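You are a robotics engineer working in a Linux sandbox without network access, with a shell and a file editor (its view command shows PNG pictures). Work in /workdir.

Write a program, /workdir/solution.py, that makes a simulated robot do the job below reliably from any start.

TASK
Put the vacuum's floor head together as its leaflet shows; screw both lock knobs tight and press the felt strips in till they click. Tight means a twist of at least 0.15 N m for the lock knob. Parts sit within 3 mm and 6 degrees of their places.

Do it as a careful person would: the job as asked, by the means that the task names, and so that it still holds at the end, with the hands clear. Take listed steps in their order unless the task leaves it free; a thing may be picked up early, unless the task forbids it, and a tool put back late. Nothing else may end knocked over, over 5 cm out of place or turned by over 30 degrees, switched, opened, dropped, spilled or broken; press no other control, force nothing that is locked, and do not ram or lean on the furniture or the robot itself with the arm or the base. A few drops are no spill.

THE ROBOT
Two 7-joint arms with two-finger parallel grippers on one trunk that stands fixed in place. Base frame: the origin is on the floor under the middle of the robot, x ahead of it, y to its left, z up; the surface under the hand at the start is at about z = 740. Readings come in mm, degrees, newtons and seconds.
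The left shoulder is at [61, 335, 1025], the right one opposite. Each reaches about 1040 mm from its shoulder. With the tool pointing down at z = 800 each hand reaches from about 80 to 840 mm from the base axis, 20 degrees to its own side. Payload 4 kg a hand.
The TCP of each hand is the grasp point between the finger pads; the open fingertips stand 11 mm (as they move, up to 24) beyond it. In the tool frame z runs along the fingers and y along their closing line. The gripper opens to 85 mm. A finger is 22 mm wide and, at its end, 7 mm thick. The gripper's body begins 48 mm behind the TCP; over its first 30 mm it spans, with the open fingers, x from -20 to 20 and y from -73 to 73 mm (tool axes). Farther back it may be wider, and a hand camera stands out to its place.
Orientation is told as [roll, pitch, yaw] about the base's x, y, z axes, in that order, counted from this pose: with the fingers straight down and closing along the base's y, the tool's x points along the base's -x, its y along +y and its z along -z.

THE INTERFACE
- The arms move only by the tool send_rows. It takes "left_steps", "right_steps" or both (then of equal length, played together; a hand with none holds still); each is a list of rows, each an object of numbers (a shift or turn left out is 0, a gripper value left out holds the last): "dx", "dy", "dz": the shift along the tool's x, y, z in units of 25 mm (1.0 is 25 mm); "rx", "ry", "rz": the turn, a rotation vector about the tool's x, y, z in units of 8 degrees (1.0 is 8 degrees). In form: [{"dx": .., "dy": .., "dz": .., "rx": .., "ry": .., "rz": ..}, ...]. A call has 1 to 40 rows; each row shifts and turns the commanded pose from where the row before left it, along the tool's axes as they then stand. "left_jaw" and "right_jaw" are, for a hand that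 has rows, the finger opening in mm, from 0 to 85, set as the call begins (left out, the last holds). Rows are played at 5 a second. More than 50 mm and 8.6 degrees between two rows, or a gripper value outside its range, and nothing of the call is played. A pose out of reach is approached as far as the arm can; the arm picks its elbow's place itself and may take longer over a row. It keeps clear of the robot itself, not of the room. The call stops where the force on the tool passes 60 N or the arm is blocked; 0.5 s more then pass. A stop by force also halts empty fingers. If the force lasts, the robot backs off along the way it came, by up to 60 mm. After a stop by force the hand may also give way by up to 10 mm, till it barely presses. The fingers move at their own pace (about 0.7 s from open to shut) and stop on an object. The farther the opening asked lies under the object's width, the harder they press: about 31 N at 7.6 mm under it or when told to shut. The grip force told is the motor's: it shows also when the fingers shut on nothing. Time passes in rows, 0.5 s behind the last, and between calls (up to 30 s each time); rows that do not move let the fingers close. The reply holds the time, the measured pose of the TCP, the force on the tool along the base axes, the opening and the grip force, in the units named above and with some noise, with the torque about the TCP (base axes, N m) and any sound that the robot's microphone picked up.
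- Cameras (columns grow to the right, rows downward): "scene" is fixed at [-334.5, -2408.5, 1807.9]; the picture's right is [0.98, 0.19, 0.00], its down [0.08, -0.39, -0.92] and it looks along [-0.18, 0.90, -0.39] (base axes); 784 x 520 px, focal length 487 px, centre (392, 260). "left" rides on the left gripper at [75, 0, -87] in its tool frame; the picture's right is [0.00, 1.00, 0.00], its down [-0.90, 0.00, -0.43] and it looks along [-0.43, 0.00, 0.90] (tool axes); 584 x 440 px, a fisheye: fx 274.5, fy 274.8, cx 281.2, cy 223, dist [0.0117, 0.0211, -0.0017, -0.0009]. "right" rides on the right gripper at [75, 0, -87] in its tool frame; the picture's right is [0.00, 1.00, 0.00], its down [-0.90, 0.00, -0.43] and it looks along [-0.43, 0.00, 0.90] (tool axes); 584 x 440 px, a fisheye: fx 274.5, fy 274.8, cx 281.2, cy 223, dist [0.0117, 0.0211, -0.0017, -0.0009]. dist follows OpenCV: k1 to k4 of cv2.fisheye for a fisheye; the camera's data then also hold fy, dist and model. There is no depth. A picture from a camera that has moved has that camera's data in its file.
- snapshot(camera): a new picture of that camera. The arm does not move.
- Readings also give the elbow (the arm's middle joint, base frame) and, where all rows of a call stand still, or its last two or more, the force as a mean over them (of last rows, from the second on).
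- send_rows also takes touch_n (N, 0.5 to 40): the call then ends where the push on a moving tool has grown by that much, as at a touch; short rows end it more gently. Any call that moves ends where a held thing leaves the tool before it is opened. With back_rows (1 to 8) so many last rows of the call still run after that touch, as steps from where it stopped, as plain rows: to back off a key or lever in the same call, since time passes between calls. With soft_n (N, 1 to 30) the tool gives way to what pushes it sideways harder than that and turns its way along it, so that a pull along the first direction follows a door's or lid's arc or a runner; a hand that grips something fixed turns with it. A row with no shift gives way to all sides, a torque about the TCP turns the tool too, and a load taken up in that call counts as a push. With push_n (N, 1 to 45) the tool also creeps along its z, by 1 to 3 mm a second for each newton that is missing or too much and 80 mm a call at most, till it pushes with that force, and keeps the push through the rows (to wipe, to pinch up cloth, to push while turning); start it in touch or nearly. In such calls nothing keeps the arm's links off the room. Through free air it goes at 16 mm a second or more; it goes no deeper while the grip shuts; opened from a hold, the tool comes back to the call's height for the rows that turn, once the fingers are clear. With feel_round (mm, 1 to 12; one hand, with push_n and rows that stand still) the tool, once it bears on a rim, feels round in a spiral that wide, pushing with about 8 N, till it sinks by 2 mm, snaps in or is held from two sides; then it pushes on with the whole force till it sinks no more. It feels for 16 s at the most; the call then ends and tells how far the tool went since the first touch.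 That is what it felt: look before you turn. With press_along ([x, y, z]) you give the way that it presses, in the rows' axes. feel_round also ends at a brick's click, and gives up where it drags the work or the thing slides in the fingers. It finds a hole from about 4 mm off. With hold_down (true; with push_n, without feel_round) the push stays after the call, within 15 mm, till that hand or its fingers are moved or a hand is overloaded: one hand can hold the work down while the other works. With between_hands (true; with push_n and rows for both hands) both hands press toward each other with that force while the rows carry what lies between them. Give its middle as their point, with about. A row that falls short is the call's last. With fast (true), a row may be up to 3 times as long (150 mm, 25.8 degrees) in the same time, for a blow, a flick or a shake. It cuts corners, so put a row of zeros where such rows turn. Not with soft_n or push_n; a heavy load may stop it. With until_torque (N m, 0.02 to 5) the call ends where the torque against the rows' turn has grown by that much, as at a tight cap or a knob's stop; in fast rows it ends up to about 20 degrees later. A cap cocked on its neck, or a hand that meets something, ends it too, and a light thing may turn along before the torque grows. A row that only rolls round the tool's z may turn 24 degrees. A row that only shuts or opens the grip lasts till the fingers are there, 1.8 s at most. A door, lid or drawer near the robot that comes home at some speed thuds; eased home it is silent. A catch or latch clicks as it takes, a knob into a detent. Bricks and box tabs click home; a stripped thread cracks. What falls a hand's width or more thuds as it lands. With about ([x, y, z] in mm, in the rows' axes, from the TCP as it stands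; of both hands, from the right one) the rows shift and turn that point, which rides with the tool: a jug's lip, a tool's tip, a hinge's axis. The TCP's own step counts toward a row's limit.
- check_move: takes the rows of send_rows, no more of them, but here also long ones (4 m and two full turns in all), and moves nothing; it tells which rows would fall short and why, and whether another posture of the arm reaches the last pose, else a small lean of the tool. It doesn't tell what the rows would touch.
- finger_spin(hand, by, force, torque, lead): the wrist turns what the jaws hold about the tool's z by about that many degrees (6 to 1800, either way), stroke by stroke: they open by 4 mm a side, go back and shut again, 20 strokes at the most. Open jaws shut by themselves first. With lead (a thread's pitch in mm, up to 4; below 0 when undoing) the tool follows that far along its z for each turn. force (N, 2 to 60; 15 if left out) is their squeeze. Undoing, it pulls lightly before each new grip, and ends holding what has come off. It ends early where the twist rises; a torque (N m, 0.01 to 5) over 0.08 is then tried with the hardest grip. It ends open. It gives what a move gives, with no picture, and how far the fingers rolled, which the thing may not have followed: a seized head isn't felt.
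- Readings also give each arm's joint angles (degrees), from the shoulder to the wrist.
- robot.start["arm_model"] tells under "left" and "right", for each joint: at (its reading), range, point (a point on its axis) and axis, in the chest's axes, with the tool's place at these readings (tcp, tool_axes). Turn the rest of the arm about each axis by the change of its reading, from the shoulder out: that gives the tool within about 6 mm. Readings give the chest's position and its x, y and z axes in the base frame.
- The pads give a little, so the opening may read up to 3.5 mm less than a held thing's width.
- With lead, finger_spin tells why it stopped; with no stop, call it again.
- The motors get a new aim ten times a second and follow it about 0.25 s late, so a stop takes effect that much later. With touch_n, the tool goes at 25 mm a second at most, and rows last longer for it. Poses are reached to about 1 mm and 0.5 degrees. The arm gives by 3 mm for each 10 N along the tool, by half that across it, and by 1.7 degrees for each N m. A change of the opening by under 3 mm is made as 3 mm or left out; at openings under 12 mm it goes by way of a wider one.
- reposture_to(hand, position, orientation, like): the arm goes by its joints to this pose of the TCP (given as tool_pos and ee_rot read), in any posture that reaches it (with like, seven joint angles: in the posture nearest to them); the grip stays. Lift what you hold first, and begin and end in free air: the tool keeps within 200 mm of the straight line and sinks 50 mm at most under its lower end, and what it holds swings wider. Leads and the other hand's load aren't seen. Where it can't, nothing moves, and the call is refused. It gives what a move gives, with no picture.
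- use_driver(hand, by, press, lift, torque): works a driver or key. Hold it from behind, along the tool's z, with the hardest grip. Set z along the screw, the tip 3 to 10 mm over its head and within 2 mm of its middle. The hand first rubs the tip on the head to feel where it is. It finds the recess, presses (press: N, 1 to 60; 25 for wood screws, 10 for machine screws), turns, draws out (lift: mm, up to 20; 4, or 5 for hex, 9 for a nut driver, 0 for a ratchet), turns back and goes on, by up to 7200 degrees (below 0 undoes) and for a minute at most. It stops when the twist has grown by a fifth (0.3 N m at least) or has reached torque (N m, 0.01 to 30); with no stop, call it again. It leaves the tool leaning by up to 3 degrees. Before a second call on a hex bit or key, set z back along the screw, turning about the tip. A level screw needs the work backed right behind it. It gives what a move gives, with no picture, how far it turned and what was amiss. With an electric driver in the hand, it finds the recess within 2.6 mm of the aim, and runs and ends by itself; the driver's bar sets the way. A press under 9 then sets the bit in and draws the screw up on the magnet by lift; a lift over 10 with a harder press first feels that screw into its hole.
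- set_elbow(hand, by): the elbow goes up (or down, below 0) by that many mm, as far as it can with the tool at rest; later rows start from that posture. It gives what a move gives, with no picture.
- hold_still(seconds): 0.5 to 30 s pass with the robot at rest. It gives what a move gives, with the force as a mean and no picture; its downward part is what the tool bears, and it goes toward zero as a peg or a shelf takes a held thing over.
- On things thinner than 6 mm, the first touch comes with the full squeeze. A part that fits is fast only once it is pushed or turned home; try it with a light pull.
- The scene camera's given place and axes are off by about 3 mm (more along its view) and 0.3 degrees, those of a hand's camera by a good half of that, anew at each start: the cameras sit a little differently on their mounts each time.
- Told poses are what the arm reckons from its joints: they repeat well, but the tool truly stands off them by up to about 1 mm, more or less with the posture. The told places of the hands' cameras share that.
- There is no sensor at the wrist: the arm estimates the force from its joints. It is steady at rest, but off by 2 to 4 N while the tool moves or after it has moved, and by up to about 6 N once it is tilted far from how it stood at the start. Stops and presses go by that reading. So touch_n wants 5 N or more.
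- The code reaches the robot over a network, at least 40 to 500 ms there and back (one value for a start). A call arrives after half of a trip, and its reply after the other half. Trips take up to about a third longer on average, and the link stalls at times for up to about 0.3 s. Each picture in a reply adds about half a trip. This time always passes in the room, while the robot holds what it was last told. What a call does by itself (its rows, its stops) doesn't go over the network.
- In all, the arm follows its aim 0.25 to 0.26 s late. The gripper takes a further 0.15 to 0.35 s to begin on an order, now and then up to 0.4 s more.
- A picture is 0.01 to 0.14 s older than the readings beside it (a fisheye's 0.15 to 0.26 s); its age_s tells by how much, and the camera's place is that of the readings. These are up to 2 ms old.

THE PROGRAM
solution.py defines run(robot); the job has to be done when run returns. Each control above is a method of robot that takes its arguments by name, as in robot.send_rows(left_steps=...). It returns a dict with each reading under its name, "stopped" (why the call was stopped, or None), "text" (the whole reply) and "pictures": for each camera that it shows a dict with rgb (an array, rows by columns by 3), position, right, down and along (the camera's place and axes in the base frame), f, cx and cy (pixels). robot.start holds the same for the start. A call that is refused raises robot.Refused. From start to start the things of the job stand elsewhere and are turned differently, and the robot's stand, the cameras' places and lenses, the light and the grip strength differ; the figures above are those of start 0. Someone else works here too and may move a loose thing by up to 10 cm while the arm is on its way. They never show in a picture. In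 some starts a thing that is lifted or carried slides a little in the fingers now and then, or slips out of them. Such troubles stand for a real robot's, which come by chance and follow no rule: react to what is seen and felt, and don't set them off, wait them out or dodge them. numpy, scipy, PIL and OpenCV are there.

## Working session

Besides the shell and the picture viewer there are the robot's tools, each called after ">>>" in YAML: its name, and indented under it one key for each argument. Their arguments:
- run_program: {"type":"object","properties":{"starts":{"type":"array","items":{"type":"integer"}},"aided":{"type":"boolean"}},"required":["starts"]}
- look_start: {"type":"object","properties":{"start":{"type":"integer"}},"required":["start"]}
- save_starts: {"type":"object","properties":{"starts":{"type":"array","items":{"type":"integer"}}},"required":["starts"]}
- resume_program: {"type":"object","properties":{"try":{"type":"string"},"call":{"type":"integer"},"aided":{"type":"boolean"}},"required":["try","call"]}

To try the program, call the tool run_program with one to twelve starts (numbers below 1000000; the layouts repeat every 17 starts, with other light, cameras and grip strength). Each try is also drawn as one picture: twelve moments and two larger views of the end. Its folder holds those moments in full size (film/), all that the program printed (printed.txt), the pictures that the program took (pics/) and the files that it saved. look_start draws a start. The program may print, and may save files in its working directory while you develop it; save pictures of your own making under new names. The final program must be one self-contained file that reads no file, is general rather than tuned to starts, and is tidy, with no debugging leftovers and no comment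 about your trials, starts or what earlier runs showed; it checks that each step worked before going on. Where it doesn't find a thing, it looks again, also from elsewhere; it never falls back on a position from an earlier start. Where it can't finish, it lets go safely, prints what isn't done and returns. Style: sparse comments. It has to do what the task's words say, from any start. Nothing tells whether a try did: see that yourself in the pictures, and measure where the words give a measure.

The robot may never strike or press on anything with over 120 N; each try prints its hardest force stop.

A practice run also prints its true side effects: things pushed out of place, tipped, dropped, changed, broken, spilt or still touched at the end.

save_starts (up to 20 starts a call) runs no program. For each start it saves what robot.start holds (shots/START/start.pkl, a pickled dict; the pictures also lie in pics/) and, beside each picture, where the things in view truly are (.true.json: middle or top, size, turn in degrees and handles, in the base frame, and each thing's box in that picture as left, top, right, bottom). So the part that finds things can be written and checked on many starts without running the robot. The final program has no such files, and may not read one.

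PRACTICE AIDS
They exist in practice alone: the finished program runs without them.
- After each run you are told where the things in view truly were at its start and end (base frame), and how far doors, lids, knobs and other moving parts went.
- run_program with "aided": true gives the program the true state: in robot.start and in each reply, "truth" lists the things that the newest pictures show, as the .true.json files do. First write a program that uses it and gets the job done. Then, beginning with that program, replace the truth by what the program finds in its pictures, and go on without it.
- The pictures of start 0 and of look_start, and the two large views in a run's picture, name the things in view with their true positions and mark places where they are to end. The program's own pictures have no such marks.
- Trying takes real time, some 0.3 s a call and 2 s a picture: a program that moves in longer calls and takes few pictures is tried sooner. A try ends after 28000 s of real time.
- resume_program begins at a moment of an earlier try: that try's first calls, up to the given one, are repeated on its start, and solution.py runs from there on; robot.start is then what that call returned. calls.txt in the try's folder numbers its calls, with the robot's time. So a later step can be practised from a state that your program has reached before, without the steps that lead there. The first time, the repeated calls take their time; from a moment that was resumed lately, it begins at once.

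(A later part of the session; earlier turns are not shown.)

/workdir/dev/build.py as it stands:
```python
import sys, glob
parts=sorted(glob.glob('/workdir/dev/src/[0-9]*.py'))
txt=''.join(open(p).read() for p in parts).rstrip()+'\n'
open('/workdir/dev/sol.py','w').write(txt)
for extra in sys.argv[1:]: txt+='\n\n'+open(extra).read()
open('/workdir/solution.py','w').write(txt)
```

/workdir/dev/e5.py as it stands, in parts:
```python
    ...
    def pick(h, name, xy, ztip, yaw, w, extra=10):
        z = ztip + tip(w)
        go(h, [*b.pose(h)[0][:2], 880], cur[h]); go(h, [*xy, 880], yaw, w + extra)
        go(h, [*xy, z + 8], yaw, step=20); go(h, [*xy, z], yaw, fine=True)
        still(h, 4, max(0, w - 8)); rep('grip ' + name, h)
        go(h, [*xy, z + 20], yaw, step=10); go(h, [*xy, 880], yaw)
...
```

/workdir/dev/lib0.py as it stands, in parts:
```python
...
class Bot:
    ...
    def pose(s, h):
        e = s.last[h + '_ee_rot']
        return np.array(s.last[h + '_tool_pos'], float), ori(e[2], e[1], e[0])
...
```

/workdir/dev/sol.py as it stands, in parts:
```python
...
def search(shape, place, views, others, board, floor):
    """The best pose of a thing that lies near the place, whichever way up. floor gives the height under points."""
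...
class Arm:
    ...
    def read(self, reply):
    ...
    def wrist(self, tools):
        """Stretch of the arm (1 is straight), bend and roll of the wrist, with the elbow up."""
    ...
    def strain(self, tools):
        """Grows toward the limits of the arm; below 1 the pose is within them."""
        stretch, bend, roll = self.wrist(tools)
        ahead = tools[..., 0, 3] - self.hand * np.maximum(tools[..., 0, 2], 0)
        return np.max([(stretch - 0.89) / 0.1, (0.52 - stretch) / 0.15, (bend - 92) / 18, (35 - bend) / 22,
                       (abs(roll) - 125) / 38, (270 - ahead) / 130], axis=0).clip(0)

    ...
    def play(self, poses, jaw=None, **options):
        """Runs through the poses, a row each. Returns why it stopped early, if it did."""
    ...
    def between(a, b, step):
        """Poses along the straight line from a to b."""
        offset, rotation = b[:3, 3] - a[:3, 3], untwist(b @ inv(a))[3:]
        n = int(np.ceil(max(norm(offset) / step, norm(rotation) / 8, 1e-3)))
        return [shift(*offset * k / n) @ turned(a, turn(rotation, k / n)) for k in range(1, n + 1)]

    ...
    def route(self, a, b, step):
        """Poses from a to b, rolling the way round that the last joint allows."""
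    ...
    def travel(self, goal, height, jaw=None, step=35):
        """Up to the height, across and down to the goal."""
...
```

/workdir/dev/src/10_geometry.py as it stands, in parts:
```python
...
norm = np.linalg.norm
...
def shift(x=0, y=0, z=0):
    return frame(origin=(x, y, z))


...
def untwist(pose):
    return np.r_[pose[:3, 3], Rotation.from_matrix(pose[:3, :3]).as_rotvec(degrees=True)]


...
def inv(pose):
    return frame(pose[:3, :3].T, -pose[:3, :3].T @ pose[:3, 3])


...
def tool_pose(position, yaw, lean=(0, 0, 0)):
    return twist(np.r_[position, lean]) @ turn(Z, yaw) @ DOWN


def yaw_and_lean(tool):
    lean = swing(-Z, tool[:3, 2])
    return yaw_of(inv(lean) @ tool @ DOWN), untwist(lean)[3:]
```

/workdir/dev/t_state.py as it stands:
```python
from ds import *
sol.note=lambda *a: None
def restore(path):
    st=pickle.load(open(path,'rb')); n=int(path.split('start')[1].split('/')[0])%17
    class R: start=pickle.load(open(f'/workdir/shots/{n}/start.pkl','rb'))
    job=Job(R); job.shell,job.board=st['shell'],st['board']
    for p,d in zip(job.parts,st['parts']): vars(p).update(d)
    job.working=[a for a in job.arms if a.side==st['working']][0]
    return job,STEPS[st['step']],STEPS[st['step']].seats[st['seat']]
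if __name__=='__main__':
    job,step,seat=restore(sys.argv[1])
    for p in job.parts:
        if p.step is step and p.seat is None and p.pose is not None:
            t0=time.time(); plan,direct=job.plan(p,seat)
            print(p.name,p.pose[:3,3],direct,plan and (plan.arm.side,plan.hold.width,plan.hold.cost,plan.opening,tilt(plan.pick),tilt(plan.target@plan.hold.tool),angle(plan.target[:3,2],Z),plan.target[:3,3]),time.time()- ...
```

View /tmp/b.png

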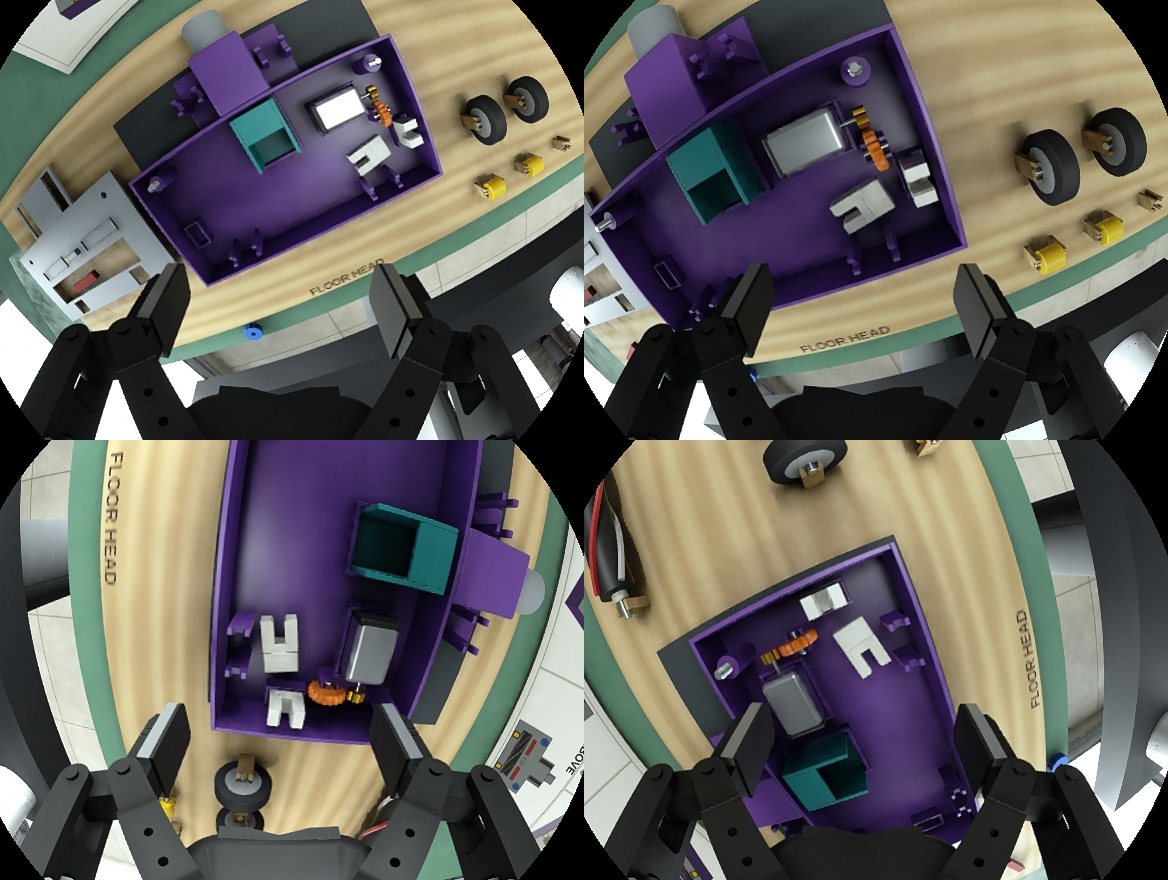

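```bash
cd /workdir/dev; cat > e7.py <<'EOF'
import time
def rows_of(arm, poses):
    chain=[arm.aim]+poses
    return [dict(zip(('dx','dy','dz','rx','ry','rz'),map(float,untwist(inv(a)@b)/(25,25,25,8,8,8)))) for a,b in zip(chain,chain[1:])]
def run(robot):
    L,R=Arm(robot,'left'),Arm(robot,'right')
    f=open('out.txt','w')
    def P(*a): print(*a,file=f,flush=True)
    for a in (L,R):
        a.travel(tool_pose((380,a.out*430,1020),90*a.out),915); P(a.side,a.reply[a.side+'_joint angles'])
    def check(tag,arm,poses):
        t=time.time()
        try:
            r=robot.check_move(**{arm.side+'_steps':rows_of(arm,poses)})
            P('==',tag,len(poses),'%.2fs'%(time.time()-t),{k:v for k,v in r.items() if k not in('text','pictures')}); P(r['text'])
        except robot.Refused as e: P('==',tag,'refused',e)
    g=tool_pose((450,-100,860),0); check('easy',R,R.route(R.aim,g,35))
    g=tool_pose((277,120,826),30,(0,-40,0)); p=R.route(R.aim,g,35); check('trunk',R,p[:40]); check('trunk coarse',R,p[5::6]+[g])
    g=tool_pose((408,-175,823),30,(-15,10,0)); p=L.route(L.aim,g,35); check('cross',L,p[2::3]+[g])
    g=tool_pose((900,-100,800),0); check('far',R,[g,tool_pose((450,-100,860),0)])
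    check('roll',R,[tool_pose((450,-100,860),-y) for y in (120,200,280,360,440)])
    check('roll2',R,[tool_pose((450,-100,860),-y) for y in (60,0,-60,-120)])
    for q in ([0,30,0,90,0,60,0],[0,30,0,90,180,-60,0]):
        t=time.time()
        try:
            r=robot.reposture_to(hand='right',position=[380,-430,1020],orientation=[0,0,-90],like=q); P(q,r['text'],time.time()-t)
        except robot.Refused as e: P('refused',e)
    t=time.time()
    try:
        r=robot.reposture_to(hand='right',position=[380,-430,1020],orientation=[0,0,-90],like=[0,30,0,90,0,60,0]); P(r['right_joint angles'],r['t'],time.time()-t)
    except robot.Refused as e: P('refused',e)
EOF
python3 build.py e7.py
```

```text
(no output)
```

>>> run_program:
  starts: [53]

```text
start 53: the program ran to its end; ended at 42 s after 12 calls; force stops 0; side effects: none; picture: runs/015_start53/film.png
truly, at the start (base frame, mm): bearing block middle [376.0, 170.0, 757.0], turned 38.0 degrees; front roller middle [432.0, -135.0, 769.0], turned -90.0 degrees; rear wheel middle [512.0, -135.0, 776.0], turned -90.0 degrees; bearing block middle [358.0, 71.0, 746.0], turned 117.0 degrees; front roller middle [432.0, -200.0, 769.0], turned -90.0 degrees; rear wheel middle [512.0, -200.0, 776.0], turned -90.0 degrees; brush motor middle [598.0, -308.0, 759.0], turned -168.0 degrees; idler gear middle [432.0, -270.0, 769.0], turned -90.0 degrees; brush roll middle [667.0, -218.0, 773.0], turned -90.0 degrees; suction throat middle [396.0, -330.0, 766.0], turned -134.0 degrees; sole plate middle [601.0, 338.0, 769.0], turned -90.0 degrees; lock knob middle [416.0, -37.0, 755.0], turned -40.0 degrees; felt strip middle [416.0, 277.0, 754.0], turned 71.0 degrees; lock knob middle [396.0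, -90.0, 755.0], turned -104.0 degrees; felt strip middle [674.0, 260.0, 754.0], turned -99.0 degrees; floor head shell middle [590.0, 60.0, 778.0], turned -90.0 degrees
truly, at the end (base frame, mm): bearing block middle [376.0, 170.0, 757.0], turned 38.0 degrees; front roller middle [432.0, -135.0, 769.0], turned -90.0 degrees; rear wheel middle [512.0, -135.0, 776.0], turned -90.0 degrees; bearing block middle [358.0, 71.0, 746.0], turned 117.0 degrees; front roller middle [432.0, -200.0, 769.0], turned -90.0 degrees; rear wheel middle [512.0, -200.0, 776.0], turned -90.0 degrees; brush motor middle [598.0, -308.0, 759.0], turned -168.0 degrees; idler gear middle [432.0, -270.0, 769.0], turned -90.0 degrees; brush roll middle [667.0, -218.0, 773.0], turned -90.0 degrees; suction throat middle [396.0, -330.0, 766.0], turned -134.0 degrees; sole plate middle [601.0, 338.0, 769.0], turned -90.0 degrees; lock knob middle [416.0, -37.0, 755.0], turned -40.0 degrees; felt strip middle [416.0, 277.0, 754.0], turned 71.0 degrees; lock knob middle [396.0, -90.0, 755.0], turned -104.0 degrees; felt strip middle [674.0, 260.0, 754.0], turned -99.0 degrees
```

```bash
cut -c1-700 /workdir/runs/015_start53/out.txt; cat /workdir/runs/015_start53/calls.txt
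```

```text
left [-24.5, 6.0, -7.5, 105.4, 0.6, 68.7, 107.1]
right [-60.3, 10.2, -49.8, 104.3, 8.6, 69.2, 97.9]
== easy 12 0.24s {'stopped': None, 'every row is in reach': ''}
every row is in reach
== trunk 17 0.28s {'stopped': None, 'every row is in reach': ''}
every row is in reach
== trunk coarse 3 0.28s {'stopped': None, 'every row is in reach': ''}
every row is in reach
== cross 7 0.09s {'stopped': None, 'every row is in reach': ''}
every row is in reach
== far 2 0.28s {'stopped': None, 'right hand would fall short': 'row 1, 2 (row 1: joint 4 at its end (1 is at the shoulder); short by 165.0 mm and 22.0 degrees; another posture of the arm reaches the last pose)'}
right hand would fall short: row 1, 2 (row 1: joint 4 at its end (1 is at the shoulder); short by 165.0 mm and 22.0 degrees; another posture of the arm reaches the last pose)
== roll 5 0.47s {'stopped': None, 'right hand would fall short': 'row 5 (row 5: joint 6, 7 at its end (1 is at the shoulder); short by 1.0 mm and 49.0 degrees; another posture of the arm reaches the last pose)'}
right hand would fall short: row 5 (row 5: joint 6, 7 at its end (1 is at the shoulder); short by 1.0 mm and 49.0 degrees; another posture of the arm reaches the last pose)
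== roll2 4 0.39s {'stopped': None, 'right hand would fall short': 'row 4 (row 4: joint 6, 7 at its end (1 is at the shoulder); short by 0.0 mm and 29.0 degrees; another posture of the arm reaches the last pose)'}
right hand would fall short: row 4 (row 4: joint 6, 7 at its end (1 is at the shoulder); short by 0.0 mm and 29.0 degrees; another posture of the arm reaches the last pose)
[0, 30, 0, 90, 0, 60, 0] t: 8.7
left_tool_pos: [380.0, 429.7, 1019.9]
left_ee_rot: [-0.1, 0.2, 89.7]
left_ft_force: [1.7, -0.4, 2.0]
left_ft_torque: [-0.09, 0.3, 0.13]
left_finger_gap: 85.1
left_finger_force: 0.0
left_joint angles: [-24.4, 6.0, -7.5, 105.4, 0.6, 68.7, 107.1]
left_elbow: [97.1, 353.1, 1443.1]
right_tool_pos: [380.5, -429.9, 1019.7]
right_ee_rot: [0.0, -0.2, -90.0]
right_ft_force: [-0.6, 0.6, 0.1]
right_ft_torque: [0.17, 0.06, 0.11]
right_finger_gap: 85.1
right_finger_force: 0.2
right_joint angles: [-60.3, 10.2, -49.8, 104.3, 8.6, 69.2, 97.9]
right_elbow: [87.8, -395.1, 1439.9]
chest position: [-0.1, -0.1, 1024.9]
chest axes: [[1.0, 0.0, 0.0], [0.0, 1.0, 0.0], [0.0, 0.0, 1.0]] 0.4352707862854004
[0, 30, 0, 90, 180, -60, 0] t: 26.4
left_tool_pos: [379.9, 429.7, 1019.9]
left_ee_rot: [-0.1, 0.2, 89.7]
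left_ft_force: [1.6, 1.4, 1.4]
left_ft_torque: [-0.36, 0.42, -0.02]
left_finger_gap: 85.1
left_finger_force: 0.1
left_joint angles: [-24.4, 6.0, -7.5, 105.4, 0.6, 68.7, 107.1]
left_elbow: [97.1, 353.1, 1443.1]
right_tool_pos: [379.9, -429.5, 1019.9]
right_ee_rot: [0.1, -0.2, -90.2]
right_ft_force: [-1.1, 0.0, 0.2]
right_ft_torque: [0.21, -0.22, -0.03]
right_finger_gap: 85.1
right_finger_force: 0.0
right_joint angles: [25.8, 6.3, 48.3, 106.9, 175.1, -68.8, -66.1]
right_elbow: [108.9, -314.9, 1443.2]
chest position: [-0.1, -0.1, 1024.9]
chest axes: [[1.0, 0.0, 0.0], [0.0, 1.0, 0.0], [0.0, 0.0, 1.0]] 8.751841068267822
[-57.6, 9.4, -45.9, 104.4, 7.1, 69.1, 99.7] 42.1 7.554651260375977
1 3.6 s send_rows
2 7.2 s send_rows
3 7.3 s check_move
4 7.4 s check_move
5 7.5 s check_move
6 7.6 s check_move
7 7.7 s check_move
8 7.8 s check_move
9 7.8 s check_move
10 8.7 s reposture_to
11 26.4 s reposture_to
12 42.1 s reposture_to
```

```bash
cd /workdir/dev; python3 - <<'EOF'
from t_state import *
out=[]
for f in ('../runs/014_start53/state_230.pkl','../runs/014_start59/state_707.pkl'):
    job,step,seat=restore(f)
    p=min((p for p in job.parts if p.step is step and p.seat is None),key=lambda p:p.pose[1,3])
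    plan,direct=job.plan(p,seat); print(plan.arm.side,plan.pick[:3,3],plan.arm.wrist(plan.pick),yaw_and_lean(plan.pick))
    out.append((plan.arm.side,plan.pick.round(5).tolist()))
s=open('e7.py').read()
s=s[:s.index("    g=tool_pose((450,-100,860),0); check('easy'")]+'''    for side,pick in %r:
        a=L if side=='left' else R; pick=np.array(pick)
        g=pick@shift(z=-40); over=shift(z=30)@g
        p=a.route(a.aim,over,35)+a.between(over,g,20)+a.between(g,pick,20)
        check(side,a,p[-40:]); check(side+' coarse',a,p[3::4]+[pick])
        st=a.play(p[:-2]); P(st,(a.pose-g)[:3,3],a.reply[side+'_joint angles'],a.reply[side+'_elbow'],a.reply['text'][-200:])
        a.play(a.route(a.aim,tool_pose((380,a.out*430,1020),90*a.out),35))
''' % out
open('e7.py','w').write(s)
EOF
python3 build.py e7.py
```

```text
right [329.25  84.41 763.67] (np.float64(0.7524378681765483), np.float64(73.9585702897964), np.float64(140.68082720110777)) (np.float64(155.51535646993642), array([-25.81, -37.84,   0.  ]))
left [ 411.13 -134.09  815.24] (np.float64(0.8115859860810036), np.float64(58.440289086748955), np.float64(-61.988686276911245)) (np.float64(-179.89563222777582), array([0.19, 0.  , 0.  ]))
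```

>>> run_program:
  starts: [53]
  aided: true

```text
start 53: the program ran to its end; ended at 27 s after 10 calls; force stops 0; side effects: none; picture: runs/016_start53/film.png
truly, at the start (base frame, mm): bearing block middle [376.0, 170.0, 757.0], turned 38.0 degrees; front roller middle [432.0, -135.0, 769.0], turned -90.0 degrees; rear wheel middle [512.0, -135.0, 776.0], turned -90.0 degrees; bearing block middle [358.0, 71.0, 746.0], turned 117.0 degrees; front roller middle [432.0, -200.0, 769.0], turned -90.0 degrees; rear wheel middle [512.0, -200.0, 776.0], turned -90.0 degrees; brush motor middle [598.0, -308.0, 759.0], turned -168.0 degrees; idler gear middle [432.0, -270.0, 769.0], turned -90.0 degrees; brush roll middle [667.0, -218.0, 773.0], turned -90.0 degrees; suction throat middle [396.0, -330.0, 766.0], turned -134.0 degrees; sole plate middle [601.0, 338.0, 769.0], turned -90.0 degrees; lock knob middle [416.0, -37.0, 755.0], turned -40.0 degrees; felt strip middle [416.0, 277.0, 754.0], turned 71.0 degrees; lock knob middle [396.0, -90.0, 755.0], turned -104.0 degrees; felt strip middle [674.0, 260.0, 754.0], turned -99.0 degrees; floor head shell middle [590.0, 60.0, 778.0], turned -90.0 degrees
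truly, at the end (base frame, mm): bearing block middle [376.0, 170.0, 757.0], turned 38.0 degrees; front roller middle [432.0, -135.0, 769.0], turned -90.0 degrees; rear wheel middle [512.0, -135.0, 776.0], turned -90.0 degrees; bearing block middle [358.0, 71.0, 746.0], turned 117.0 degrees; front roller middle [432.0, -200.0, 769.0], turned -90.0 degrees; rear wheel middle [512.0, -200.0, 776.0], turned -90.0 degrees; brush motor middle [598.0, -308.0, 759.0], turned -168.0 degrees; idler gear middle [432.0, -270.0, 769.0], turned -90.0 degrees; brush roll middle [667.0, -218.0, 773.0], turned -90.0 degrees; suction throat middle [396.0, -330.0, 766.0], turned -134.0 degrees; sole plate middle [601.0, 338.0, 769.0], turned -90.0 degrees; lock knob middle [416.0, -37.0, 755.0], turned -40.0 degrees; felt strip middle [416.0, 277.0, 754.0], turned 71.0 degrees; lock knob middle [396.0, -90.0, 755.0], turned -104.0 degrees; felt strip middle [674.0, 260.0, 754.0], turned -99.0 degrees
```

```bash
cut -c1-400 /workdir/runs/016_start53/out.txt
```

```text
left [-24.5, 6.0, -7.5, 105.4, 0.6, 68.7, 107.1]
right [-60.3, 10.2, -49.8, 104.3, 8.6, 69.2, 97.9]
== right 21 0.25s {'stopped': None, 'every row is in reach': '', 'truth': [{'name': 'bearing block', 'centre': [376.0, 170.0, 757.0], 'size': [12.0, 22.0, 35.0], 'yaw': 38.0, 'tilt': 0, 'foot_top_z': [740.0, 775.0]}, {'name': 'front roller', 'centre': [432.0, -135.0, 769.0], 'size': [30.0, 20.0, 20.0], 'yaw': -90.0, 'tilt': 15, 'foot_top_z': [757.0, 781.0]}, {'name': 'rear wheel', 'centre': [512.0
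every row is in reach
== right coarse 6 0.10s {'stopped': None, 'every row is in reach': '', 'truth': [{'name': 'bearing block', 'centre': [376.0, 170.0, 757.0], 'size': [12.0, 22.0, 35.0], 'yaw': 38.0, 'tilt': 0, 'foot_top_z': [740.0, 775.0]}, {'name': 'front roller', 'centre': [432.0, -135.0, 769.0], 'size': [30.0, 20.0, 20.0], 'yaw': -90.0, 'tilt': 15, 'foot_top_z': [757.0, 781.0]}, {'name': 'rear wheel', 'centre': 
every row is in reach
None [-0.65686  0.43043 -0.15875] [84.8, 58.1, 2.1, 81.8, 40.6, 70.9, -132.4] [98.1, 25.8, 1247.0] ]
right_elbow: [98.1, 25.8, 1247.0]
right joints allow a turn about the tool's z of: [50.0, -320.0]
chest position: [-0.1, -0.1, 1024.9]
chest axes: [[1.0, 0.0, 0.0], [0.0, 1.0, 0.0], [0.0, 0.0, 1.0]]
== left 21 0.21s {'stopped': None, 'every row is in reach': '', 'truth': [{'name': 'bearing block', 'centre': [376.0, 170.0, 757.0], 'size': [12.0, 22.0, 35.0], 'yaw': 38.0, 'tilt': 0, 'foot_top_z': [740.0, 775.0]}, {'name': 'front roller', 'centre': [432.0, -135.0, 769.0], 'size': [30.0, 20.0, 20.0], 'yaw': -90.0, 'tilt': 15, 'foot_top_z': [757.0, 781.0]}, {'name': 'rear wheel', 'centre': [512.0,
every row is in reach
== left coarse 6 0.10s {'stopped': None, 'every row is in reach': '', 'truth': [{'name': 'bearing block', 'centre': [376.0, 170.0, 757.0], 'size': [12.0, 22.0, 35.0], 'yaw': 38.0, 'tilt': 0, 'foot_top_z': [740.0, 775.0]}, {'name': 'front roller', 'centre': [432.0, -135.0, 769.0], 'size': [30.0, 20.0, 20.0], 'yaw': -90.0, 'tilt': 15, 'foot_top_z': [757.0, 781.0]}, {'name': 'rear wheel', 'centre': [
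every row is in reach
None [ 0.26826 -0.28086 -0.34096] [53.4, 46.9, 1.2, 71.2, -0.9, 62.3, -52.1] [247.0, 85.9, 1312.0] right_elbow: [82.0, -446.9, 1428.1]
left joints allow a turn about the tool's z of: [260.0, -150.0]
chest position: [-0.1, -0.1, 1024.9]
chest axes: [[1.0, 0.0, 0.0], [0.0, 1.0, 0.0], [0.0, 0.0, 1.0]]
```

```bash
cd /workdir/dev; python3 - <<'EOF'
s=open('e7.py').read()
s=s[:s.index("    def check(tag")]+'''    rng=np.random.default_rng(1)
    for a in (R,L):
        for k in range(26):
            g=tool_pose((rng.uniform(200,420),-a.out*rng.uniform(-250,200),rng.uniform(830,880)),rng.uniform(-180,180),np.r_[rng.uniform(-40,40,2),0])
            p=a.route(a.aim,g,35); c=p[len(p)%3::3]+[g]
            r=robot.check_move(**{a.side+'_steps':rows_of(a,c)})
            st=a.play(p+[g]); miss=untwist(inv(g)@a.pose)
            P(a.side[0],g[:3,3].round(),'strain %.1f'%a.strain(g),'miss %.0f %.0f'%(norm(miss[:3]),norm(miss[3:])),len(c),np.round(a.reply[a.side+'_joint angles']).astype(int),(st or '')[:60],r['text'].split('short: ')[-1][:170])
            if norm(miss[:3])>4 or norm(miss[3:])>2.5 or a.reply[a.side+'_joint angles'][5]<0:
                a.play(a.route(a.aim,tool_pose((380,a.out*430,1020),90*a.out),35))
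                try: a.read(robot.reposture_to(hand=a.side,position=[380,a.out*430,1020],orientation=[0,0,90*a.out],like=[-25,6,-8,105,0,69,107])); a.aim=a.pose
                except robot.Refused as e: P('refused',e)
        a.play(a.route(a.aim,tool_pose((380,a.out*430,1020),90*a.out),35))
'''
open('e7.py','w').write(s)
EOF
python3 build.py e7.py
```

```text
(no output)
```

>>> run_program:
  starts: [53]
  aided: true

```text
start 53: the program crashed; ended at 227 s after 90 calls; force stops 0; side effects: none; picture: runs/017_start53/film.png
truly, at the start (base frame, mm): bearing block middle [376.0, 170.0, 757.0], turned 38.0 degrees; front roller middle [432.0, -135.0, 769.0], turned -90.0 degrees; rear wheel middle [512.0, -135.0, 776.0], turned -90.0 degrees; bearing block middle [358.0, 71.0, 746.0], turned 117.0 degrees; front roller middle [432.0, -200.0, 769.0], turned -90.0 degrees; rear wheel middle [512.0, -200.0, 776.0], turned -90.0 degrees; brush motor middle [598.0, -308.0, 759.0], turned -168.0 degrees; idler gear middle [432.0, -270.0, 769.0], turned -90.0 degrees; brush roll middle [667.0, -218.0, 773.0], turned -90.0 degrees; suction throat middle [396.0, -330.0, 766.0], turned -134.0 degrees; sole plate middle [601.0, 338.0, 769.0], turned -90.0 degrees; lock knob middle [416.0, -37.0, 755.0], turned -40.0 degrees; felt strip middle [416.0, 277.0, 754.0], turned 71.0 degrees; lock knob middle [396.0, -90.0, 755.0], turned -104.0 degrees; felt strip middle [674.0, 260.0, 754.0], turned -99.0 degrees; floor head shell middle [590.0, 60.0, 778.0], turned -90.0 degrees
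truly, at the end (base frame, mm): bearing block middle [376.0, 170.0, 757.0], turned 38.0 degrees; front roller middle [432.0, -135.0, 769.0], turned -90.0 degrees; rear wheel middle [512.0, -135.0, 776.0], turned -90.0 degrees; bearing block middle [358.0, 71.0, 746.0], turned 117.0 degrees; front roller middle [432.0, -200.0, 769.0], turned -90.0 degrees; rear wheel middle [512.0, -200.0, 776.0], turned -90.0 degrees; brush motor middle [598.0, -308.0, 759.0], turned -168.0 degrees; idler gear middle [432.0, -270.0, 769.0], turned -90.0 degrees; brush roll middle [667.0, -218.0, 773.0], turned -90.0 degrees; suction throat middle [396.0, -330.0, 766.0], turned -134.0 degrees; sole plate middle [601.0, 338.0, 769.0], turned -90.0 degrees; lock knob middle [416.0, -37.0, 755.0], turned -40.0 degrees; felt strip middle [416.0, 277.0, 754.0], turned 71.0 degrees; lock knob middle [396.0, -90.0, 755.0], turned -104.0 degrees; felt strip middle [674.0, 260.0, 754.0], turned -99.0 degrees; floor head board middle [557.0, 60.0, 759.0], turned -90.0 degrees
Traceback (most recent call last):
  File "solution.py", line 1742, in run
    st=a.play(p+[g]); miss=untwist(inv(g)@a.pose)
  File "solution.py", line 919, in play
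    reply = self.send([dict(zip(('dx', 'dy', 'dz', 'rx', 'ry', 'rz'), map(float, s))) for s in steps],
  File "solution.py", line 912, in send
    return self.read(self.robot.send_rows(**{self.side + '_steps': rows}, **options))
                     ~~~~~~~~~~~~~~~~~~~~^^^^^^^^^^^^^^^^^^^^^^^^^^^^^^^^^^^^^^^^^^^
Refused: row 1 steps farther than a row can; nothing moved
```

```bash
sed 's/every row is in reach/ok/; s/(1 is at the shoulder)//; s/another posture of the arm reaches the last pose/OTHER/; s/  */ /g' /workdir/runs/017_start53/out.txt | cut -c1-230
```

```text
left [-24.5, 6.0, -7.5, 105.4, 0.6, 68.7, 107.1]
right [-60.3, 10.2, -49.8, 104.3, 8.6, 69.2, 97.9]
r [313. 178. 837.] strain 0.0 miss 1 0 7 [ 71 54 3 61 9 77 -90] ok
r [382. -66. 857.] strain 0.2 miss 0 0 3 [ 1 31 -32 117 -7 29 -13] ok
r [273. 105. 845.] strain 0.3 miss 1 0 8 [ 56 61 -40 66 42 96 67] ok
r [ 245. -132. 868.] strain 0.2 miss 0 0 5 [ -2 46 -46 108 7 69 53] ok
r [412. 76. 857.] strain 2.6 miss 44 4 3 [ 40 72 -16 34 2 117 50] row 3 (row 3: joint 6 at its end ; short by 42.0 mm and 4.0 degrees; no clear posture reaches the last pose from here; it does with the tool turned 
r [ 314. -198. 861.] strain 0.0 miss 1 0 9 [ 19 36 11 108 -21 71 -75] ok
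r [209. -12. 853.] strain 0.5 miss 2 0 5 [ 23 34 -25 114 -20 48 -8] ok
r [ 330. -133. 872.] strain 0.7 miss 2 0 8 [-12 48 -64 105 28 68 120] ok
r [233. 119. 864.] strain 0.5 miss 2 0 12 [ 68 58 15 56 -19 101 -131] ok
r [ 242. -213. 873.] strain 1.6 miss 53 11 4 [ -7 10 -26 145 -40 27 -36] row 4 (row 4: joint 4 at its end ; short by 51.0 mm and 11.0 degrees; no clear posture reaches the last pose from here; it does with the tool turned
r [ 260. -247. 862.] strain 2.0 miss 65 45 9 [-97 26 -93 145 9 25 -59] row 7, 8, 9 (row 7: joint 4 at its end ; short by 15.0 mm and 10.0 degrees; no clear posture reaches the last pose from here; it does with the tool 
r [247. 38. 870.] strain 0.2 miss 2 0 6 [ 82 44 20 84 -1 79 -77] ok
r [397. -60. 859.] strain 0.0 miss 1 0 3 [ 22 46 1 85 -26 78 0] ok
r [382. 148. 863.] strain 0.6 miss 3 0 5 [ 72 33 16 110 6 7 21] ok
r [ 383. -222. 871.] strain 0.5 miss 1 0 4 [ 62 18 35 131 13 26 20] ok
r [ 352. -170. 850.] strain 0.0 miss 1 0 3 [ 79 33 48 120 -6 42 -28] ok
r [223. 35. 849.] strain 1.1 miss 1 0 12 [ 41 26 -33 124 39 24 158] ok
r [391. 34. 871.] strain 0.0 miss 2 1 7 [ 76 29 23 113 19 24 49] ok
r [ 419. -141. 843.] strain 0.0 miss 1 0 6 [ 50 49 32 84 -14 80 11] ok
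r [ 354. -192. 849.] strain 0.6 miss 1 0 7 [ 0 19 -17 133 -16 22 151] ok
r [329. 128. 866.] strain 0.0 miss 1 0 4 [75 40 14 86 3 54 66] ok
r [ 224. -159. 844.] strain 0.4 miss 1 0 4 [ 66 23 18 128 -2 45 66] ok
r [414. 99. 870.] strain 0.1 miss 2 0 10 [ 54 64 47 55 -59 106 -103] ok
r [352. -25. 834.] strain 0.5 miss 1 0 13 [ 85 42 21 107 30 48 84] ok
r [311. 103. 845.] strain 0.8 miss 2 0 5 [ 73 36 -5 107 51 40 159] ok
r [412. -69. 845.] strain 0.1 miss 1 0 16 [ 69 67 63 70 -32 99 -66] ok
l [241. 73. 842.] strain 0.2 miss 1 0 5 [ 16 41 -19 109 -17 60 36] ok
l [338. -62. 856.] strain 0.5 miss 1 0 8 [ 50 52 24 77 -43 87 -126] ok
l [ 244. -195. 868.] strain 0.6 miss 1 0 16 [ 60 55 -39 65 41 83 131] ok
l [284. 23. 831.] strain 0.5 miss 0 0 3 [ 61 50 -22 92 38 82 82] ok
l [365. 51. 840.] strain 1.2 miss 34 86 11 [ 5 74 -97 128 90 91 176] row 7, 8, 9, 10, 11 (row 7: joint 7 at its end ; short by 4.0 mm and 9.0 degrees; OTHER)
l [420. 132. 872.] strain 0.0 miss 2 0 4 [ 24 44 -25 85 26 81 86] ok
l [280. -92. 831.] strain 0.2 miss 3 0 4 [ 32 40 -42 107 41 37 102] ok
l [228. 150. 858.] strain 0.6 miss 2 0 3 [ 19 38 -52 117 31 68 130] ok
l [389. -80. 860.] strain 1.2 miss 3 0 4 [ 45 57 -44 74 58 89 159] ok
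l [ 217. -183. 857.] strain 0.4 miss 4 0 9 [ 57 47 -22 76 9 65 4] ok
l [207. 166. 864.] strain 1.1 miss 2 0 5 [-39 60 -71 128 18 50 110] ok
```

```bash
cd /workdir/runs; python3 - <<'EOF'
import re,glob,collections,numpy as np
np.set_printoptions(precision=1,suppress=True)
still=collections.defaultdict(list); n=0; dz=collections.defaultdict(list)
for run in sorted(glob.glob('014_start*')):
    base=None; L=open(run+'/log.txt').read().split('\n'); k=0
    for i,l in enumerate(L):
        if 'gripped' in l: base=None;k=0
        if 'true in hand' in l:
            v=np.array([float(x) for x in re.search(r'\[(.*?)\]',l)[1].split()]); m=L[i+1]
            d=np.array([float(x) for x in re.findall(r'\[([^\]]*)\]',m)[-1].split()]); name=m.split('in hand ')[1].split(' @')[0]
            if base is None: base=v
            elif k==0:
                n+=1;k=1; dz[name].append(d)
                if np.abs(v-base).max()>1.3: print(run[-2:],l.split()[0],name,'true slide',v-base,'seen',d,m.split()[-1],re.search(r'err\[.*?\] dyaw \S+ tilt \S+',m)[0])
        if 'still in' in l:
            w=l.split('still in ')[1].split(); still[' '.join(w[:-3])].append([float(x) for x in w[-3:]])
print(n)
for k,v in dz.items(): print(k,len(v),np.median(v,0),np.std(v,0))
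for k,v in still.items(): v=np.array(v); print(k,len(v),'edges %.2f %.2f %.2f'%(v[:,0].min(),np.percentile(v[:,0],10),np.median(v[:,0])),'colour %.2f %.2f'%(v[:,1].min(),np.median(v[:,1])),'area',v[:,2].min().round())
EOF
```

```text
53 #187 brush motor true slide [0.1 2.  0.4] seen [ 0.1 -0.3  0.2 -0.   0.4 -0.3] 0.69 err[-1.38 -2.71 -1.74] dyaw -0.1 tilt 0/0
56 #133 brush motor true slide [-0.1  0.9  2.9] seen [ 0.7  0.  -0.1 -0.1  0.1  0.4] 0.42 err[ 0.   -0.53  2.47] dyaw -0.4 tilt 0/1
59 #154 suction throat true slide [-2.  -0.4 -0.4] seen [ 0.3  0.1 -0.   0.2  0.4 -0. ] 0.76 err[-0.51 -0.02 -0.26] dyaw -0.0 tilt 1/0
59 #423 bearing block true slide [1.4 0.2 0.5] seen [ 0.3  0.2  0.5 -0.1  0.3  0. ] 0.76 err[-0.2   0.56  0.22] dyaw 0.1 tilt 0/0
59 #520 bearing block true slide [-0.7 -1.6  0. ] seen [-0.1  0.2  0.2 -0.1  0.   0. ] 0.70 err[-0.64  0.25 -0.67] dyaw 0.3 tilt 0/0
60 #135 brush motor true slide [ 0.8  1.6 -0. ] seen [-0.2 -0.1  0.4  0.   0.   0.1] 0.66 err[ 0.09 -2.76 -1.14] dyaw 0.4 tilt 0/0
60 #246 bearing block true slide [ 1.6 -1.9  0.4] seen [-0.1 -0.2  0.2  0.1  0.1  0. ] 0.77 err[ 0.68 -1.56 -0.12] dyaw -0.0 tilt 0/0
60 #282 brush roll true slide [ 2.5 -1.4 -0.3] seen [-0.1 -0.2 -0.5 -0.  -0.2  0.1] 0.55 err[  0.96 -13.95   0.51] dyaw 0.2 tilt 0/15
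65 #100 suction throat true slide [ 3.3 -1.1 -0.4] seen [ 0.1  0.1 -0.1 -0.  -0.4  0.1] 0.82 err[ 1.65  1.16 -0.25] dyaw -0.4 tilt 0/0
65 #229 brush motor true slide [-0.8 -3.4 -0.1] seen [ 0.1  0.   0.4  0.1 -0.3 -0.1] 0.57 err[ 1.29  0.22 -1.25] dyaw 0.0 tilt 0/1
65 #336 bearing block true slide [1.6 0.5 0.8] seen [ 0.1  0.2 -0.2  0.4 -0.1  0. ] 0.73 err[1.36 0.96 0.31] dyaw 0.2 tilt 1/1
65 #633 rear wheel true slide [-1.4  0.3 -0.3] seen [ 0.4  0.2 -0.6  0.1 -0.  -0.1] 0.83 err[-0.46  1.01  1.18] dyaw 0.1 tilt 0/15
65 #903 rear wheel true slide [-3.1  2.2 -0.1] seen [ 0.2  0.1 -0.7  0.  -0.  -0. ] 0.81 err[1.83 1.   0.8 ] dyaw -0.1 tilt 1/15
65 #1206 lock knob true slide [-0.5  1.8  0. ] seen [-0.4  0.1  0.4 -0.  -0.3 -0. ] 0.67 err[ 1.06  1.06 -0.81] dyaw -14.6 tilt 0/0
65 #1348 lock knob true slide [ 1.7 -1.7  0.7] seen [-0.7  0.1  0.8  0.  -0.7  0. ] 0.63 err[ 1.36  2.4  -0.68] dyaw -26.5 tilt 1/1
65 #1385 felt strip true slide [2.4 0.2 0. ] seen [-0.2 -0.  -1.  -0.  -1.7 -0.3] 0.73 err[ 0.81 -0.01 -0.37] dyaw -0.6 tilt 2/0
65 #1426 felt strip true slide [ 0.8 -1.5  0.5] seen [ 0.3 -0.1 -0.7  0.  -1.5 -0. ] 0.77 err[1.19 1.59 0.42] dyaw -0.7 tilt 1/1
66 #685 felt strip true slide [-0.8  0.9  1.4] seen [ 0.4 -0.   0.7  0.  -0.1  0.1] 0.74 err[ 0.   -0.61  0.5 ] dyaw -0.3 tilt 0/1
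97
suction throat 9 [ 0.1 -0.  -0.1  0.  -0.2 -0. ] [0.3 0.1 0.2 0.1 0.5 0.1]
brush motor 9 [-0.1 -0.1  0.4  0.   0.   0.1] [0.3 0.1 0.3 0.  0.4 0.2]
idler gear 9 [-0.1  0.2 -0.3  0.   0.   0. ] [0.2 0.3 0.1 0.  0.  0.1]
bearing block 15 [0.1 0.  0.  0.  0.2 0. ] [0.2 0.1 0.3 0.1 0.3 0.1]
brush roll 7 [-0.1 -0.  -0.1  0.   0.2  0. ] [0.1 0.1 0.3 0.  0.3 0.1]
rear wheel 17 [ 0.2 -0.1 -0.7  0.   0.  -0. ] [0.2 0.1 0.2 0.  0.  0.1]
front roller 10 [ 0.2 -0.  -0.4 -0.   0.   0. ] [0.4 0.2 0.3 0.  0.  0.1]
sole plate 4 [-0.  -0.   0.1 -0.   0.1  0. ] [0.1 0.  0.1 0.1 0.1 0. ]
lock knob 9 [-0.5  0.   0.5  0.  -0.3  0. ] [0.1 0.1 0.1 0.  0.4 0. ]
felt strip 8 [ 0.2 -0.1 -0.1  0.  -0.2  0. ] [0.2 0.1 0.5 0.  0.7 0.2]
suction throat 41 edges 0.76 0.80 0.83 colour 0.62 0.78 area 5121.0
brush motor 37 edges 0.54 0.64 0.71 colour -0.25 0.51 area 3376.0
idler gear 37 edges 0.58 0.70 0.75 colour 0.31 0.47 area 463.0
bearing block 48 edges 0.62 0.69 0.80 colour -0.51 0.15 area 27.0
brush roll 17 edges 0.58 0.61 0.67 colour 0.08 0.79 area 11752.0
rear wheel 20 edges 0.59 0.62 0.69 colour -0.00 0.51 area 2395.0
front roller 10 edges 0.65 0.69 0.76 colour 0.53 0.81 area 951.0
lock knob 12 edges 0.70 0.74 0.77 colour 0.73 0.87 area 1334.0
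felt strip 10 edges 0.70 0.72 0.75 colour 0.88 0.91 area 2097.0
```

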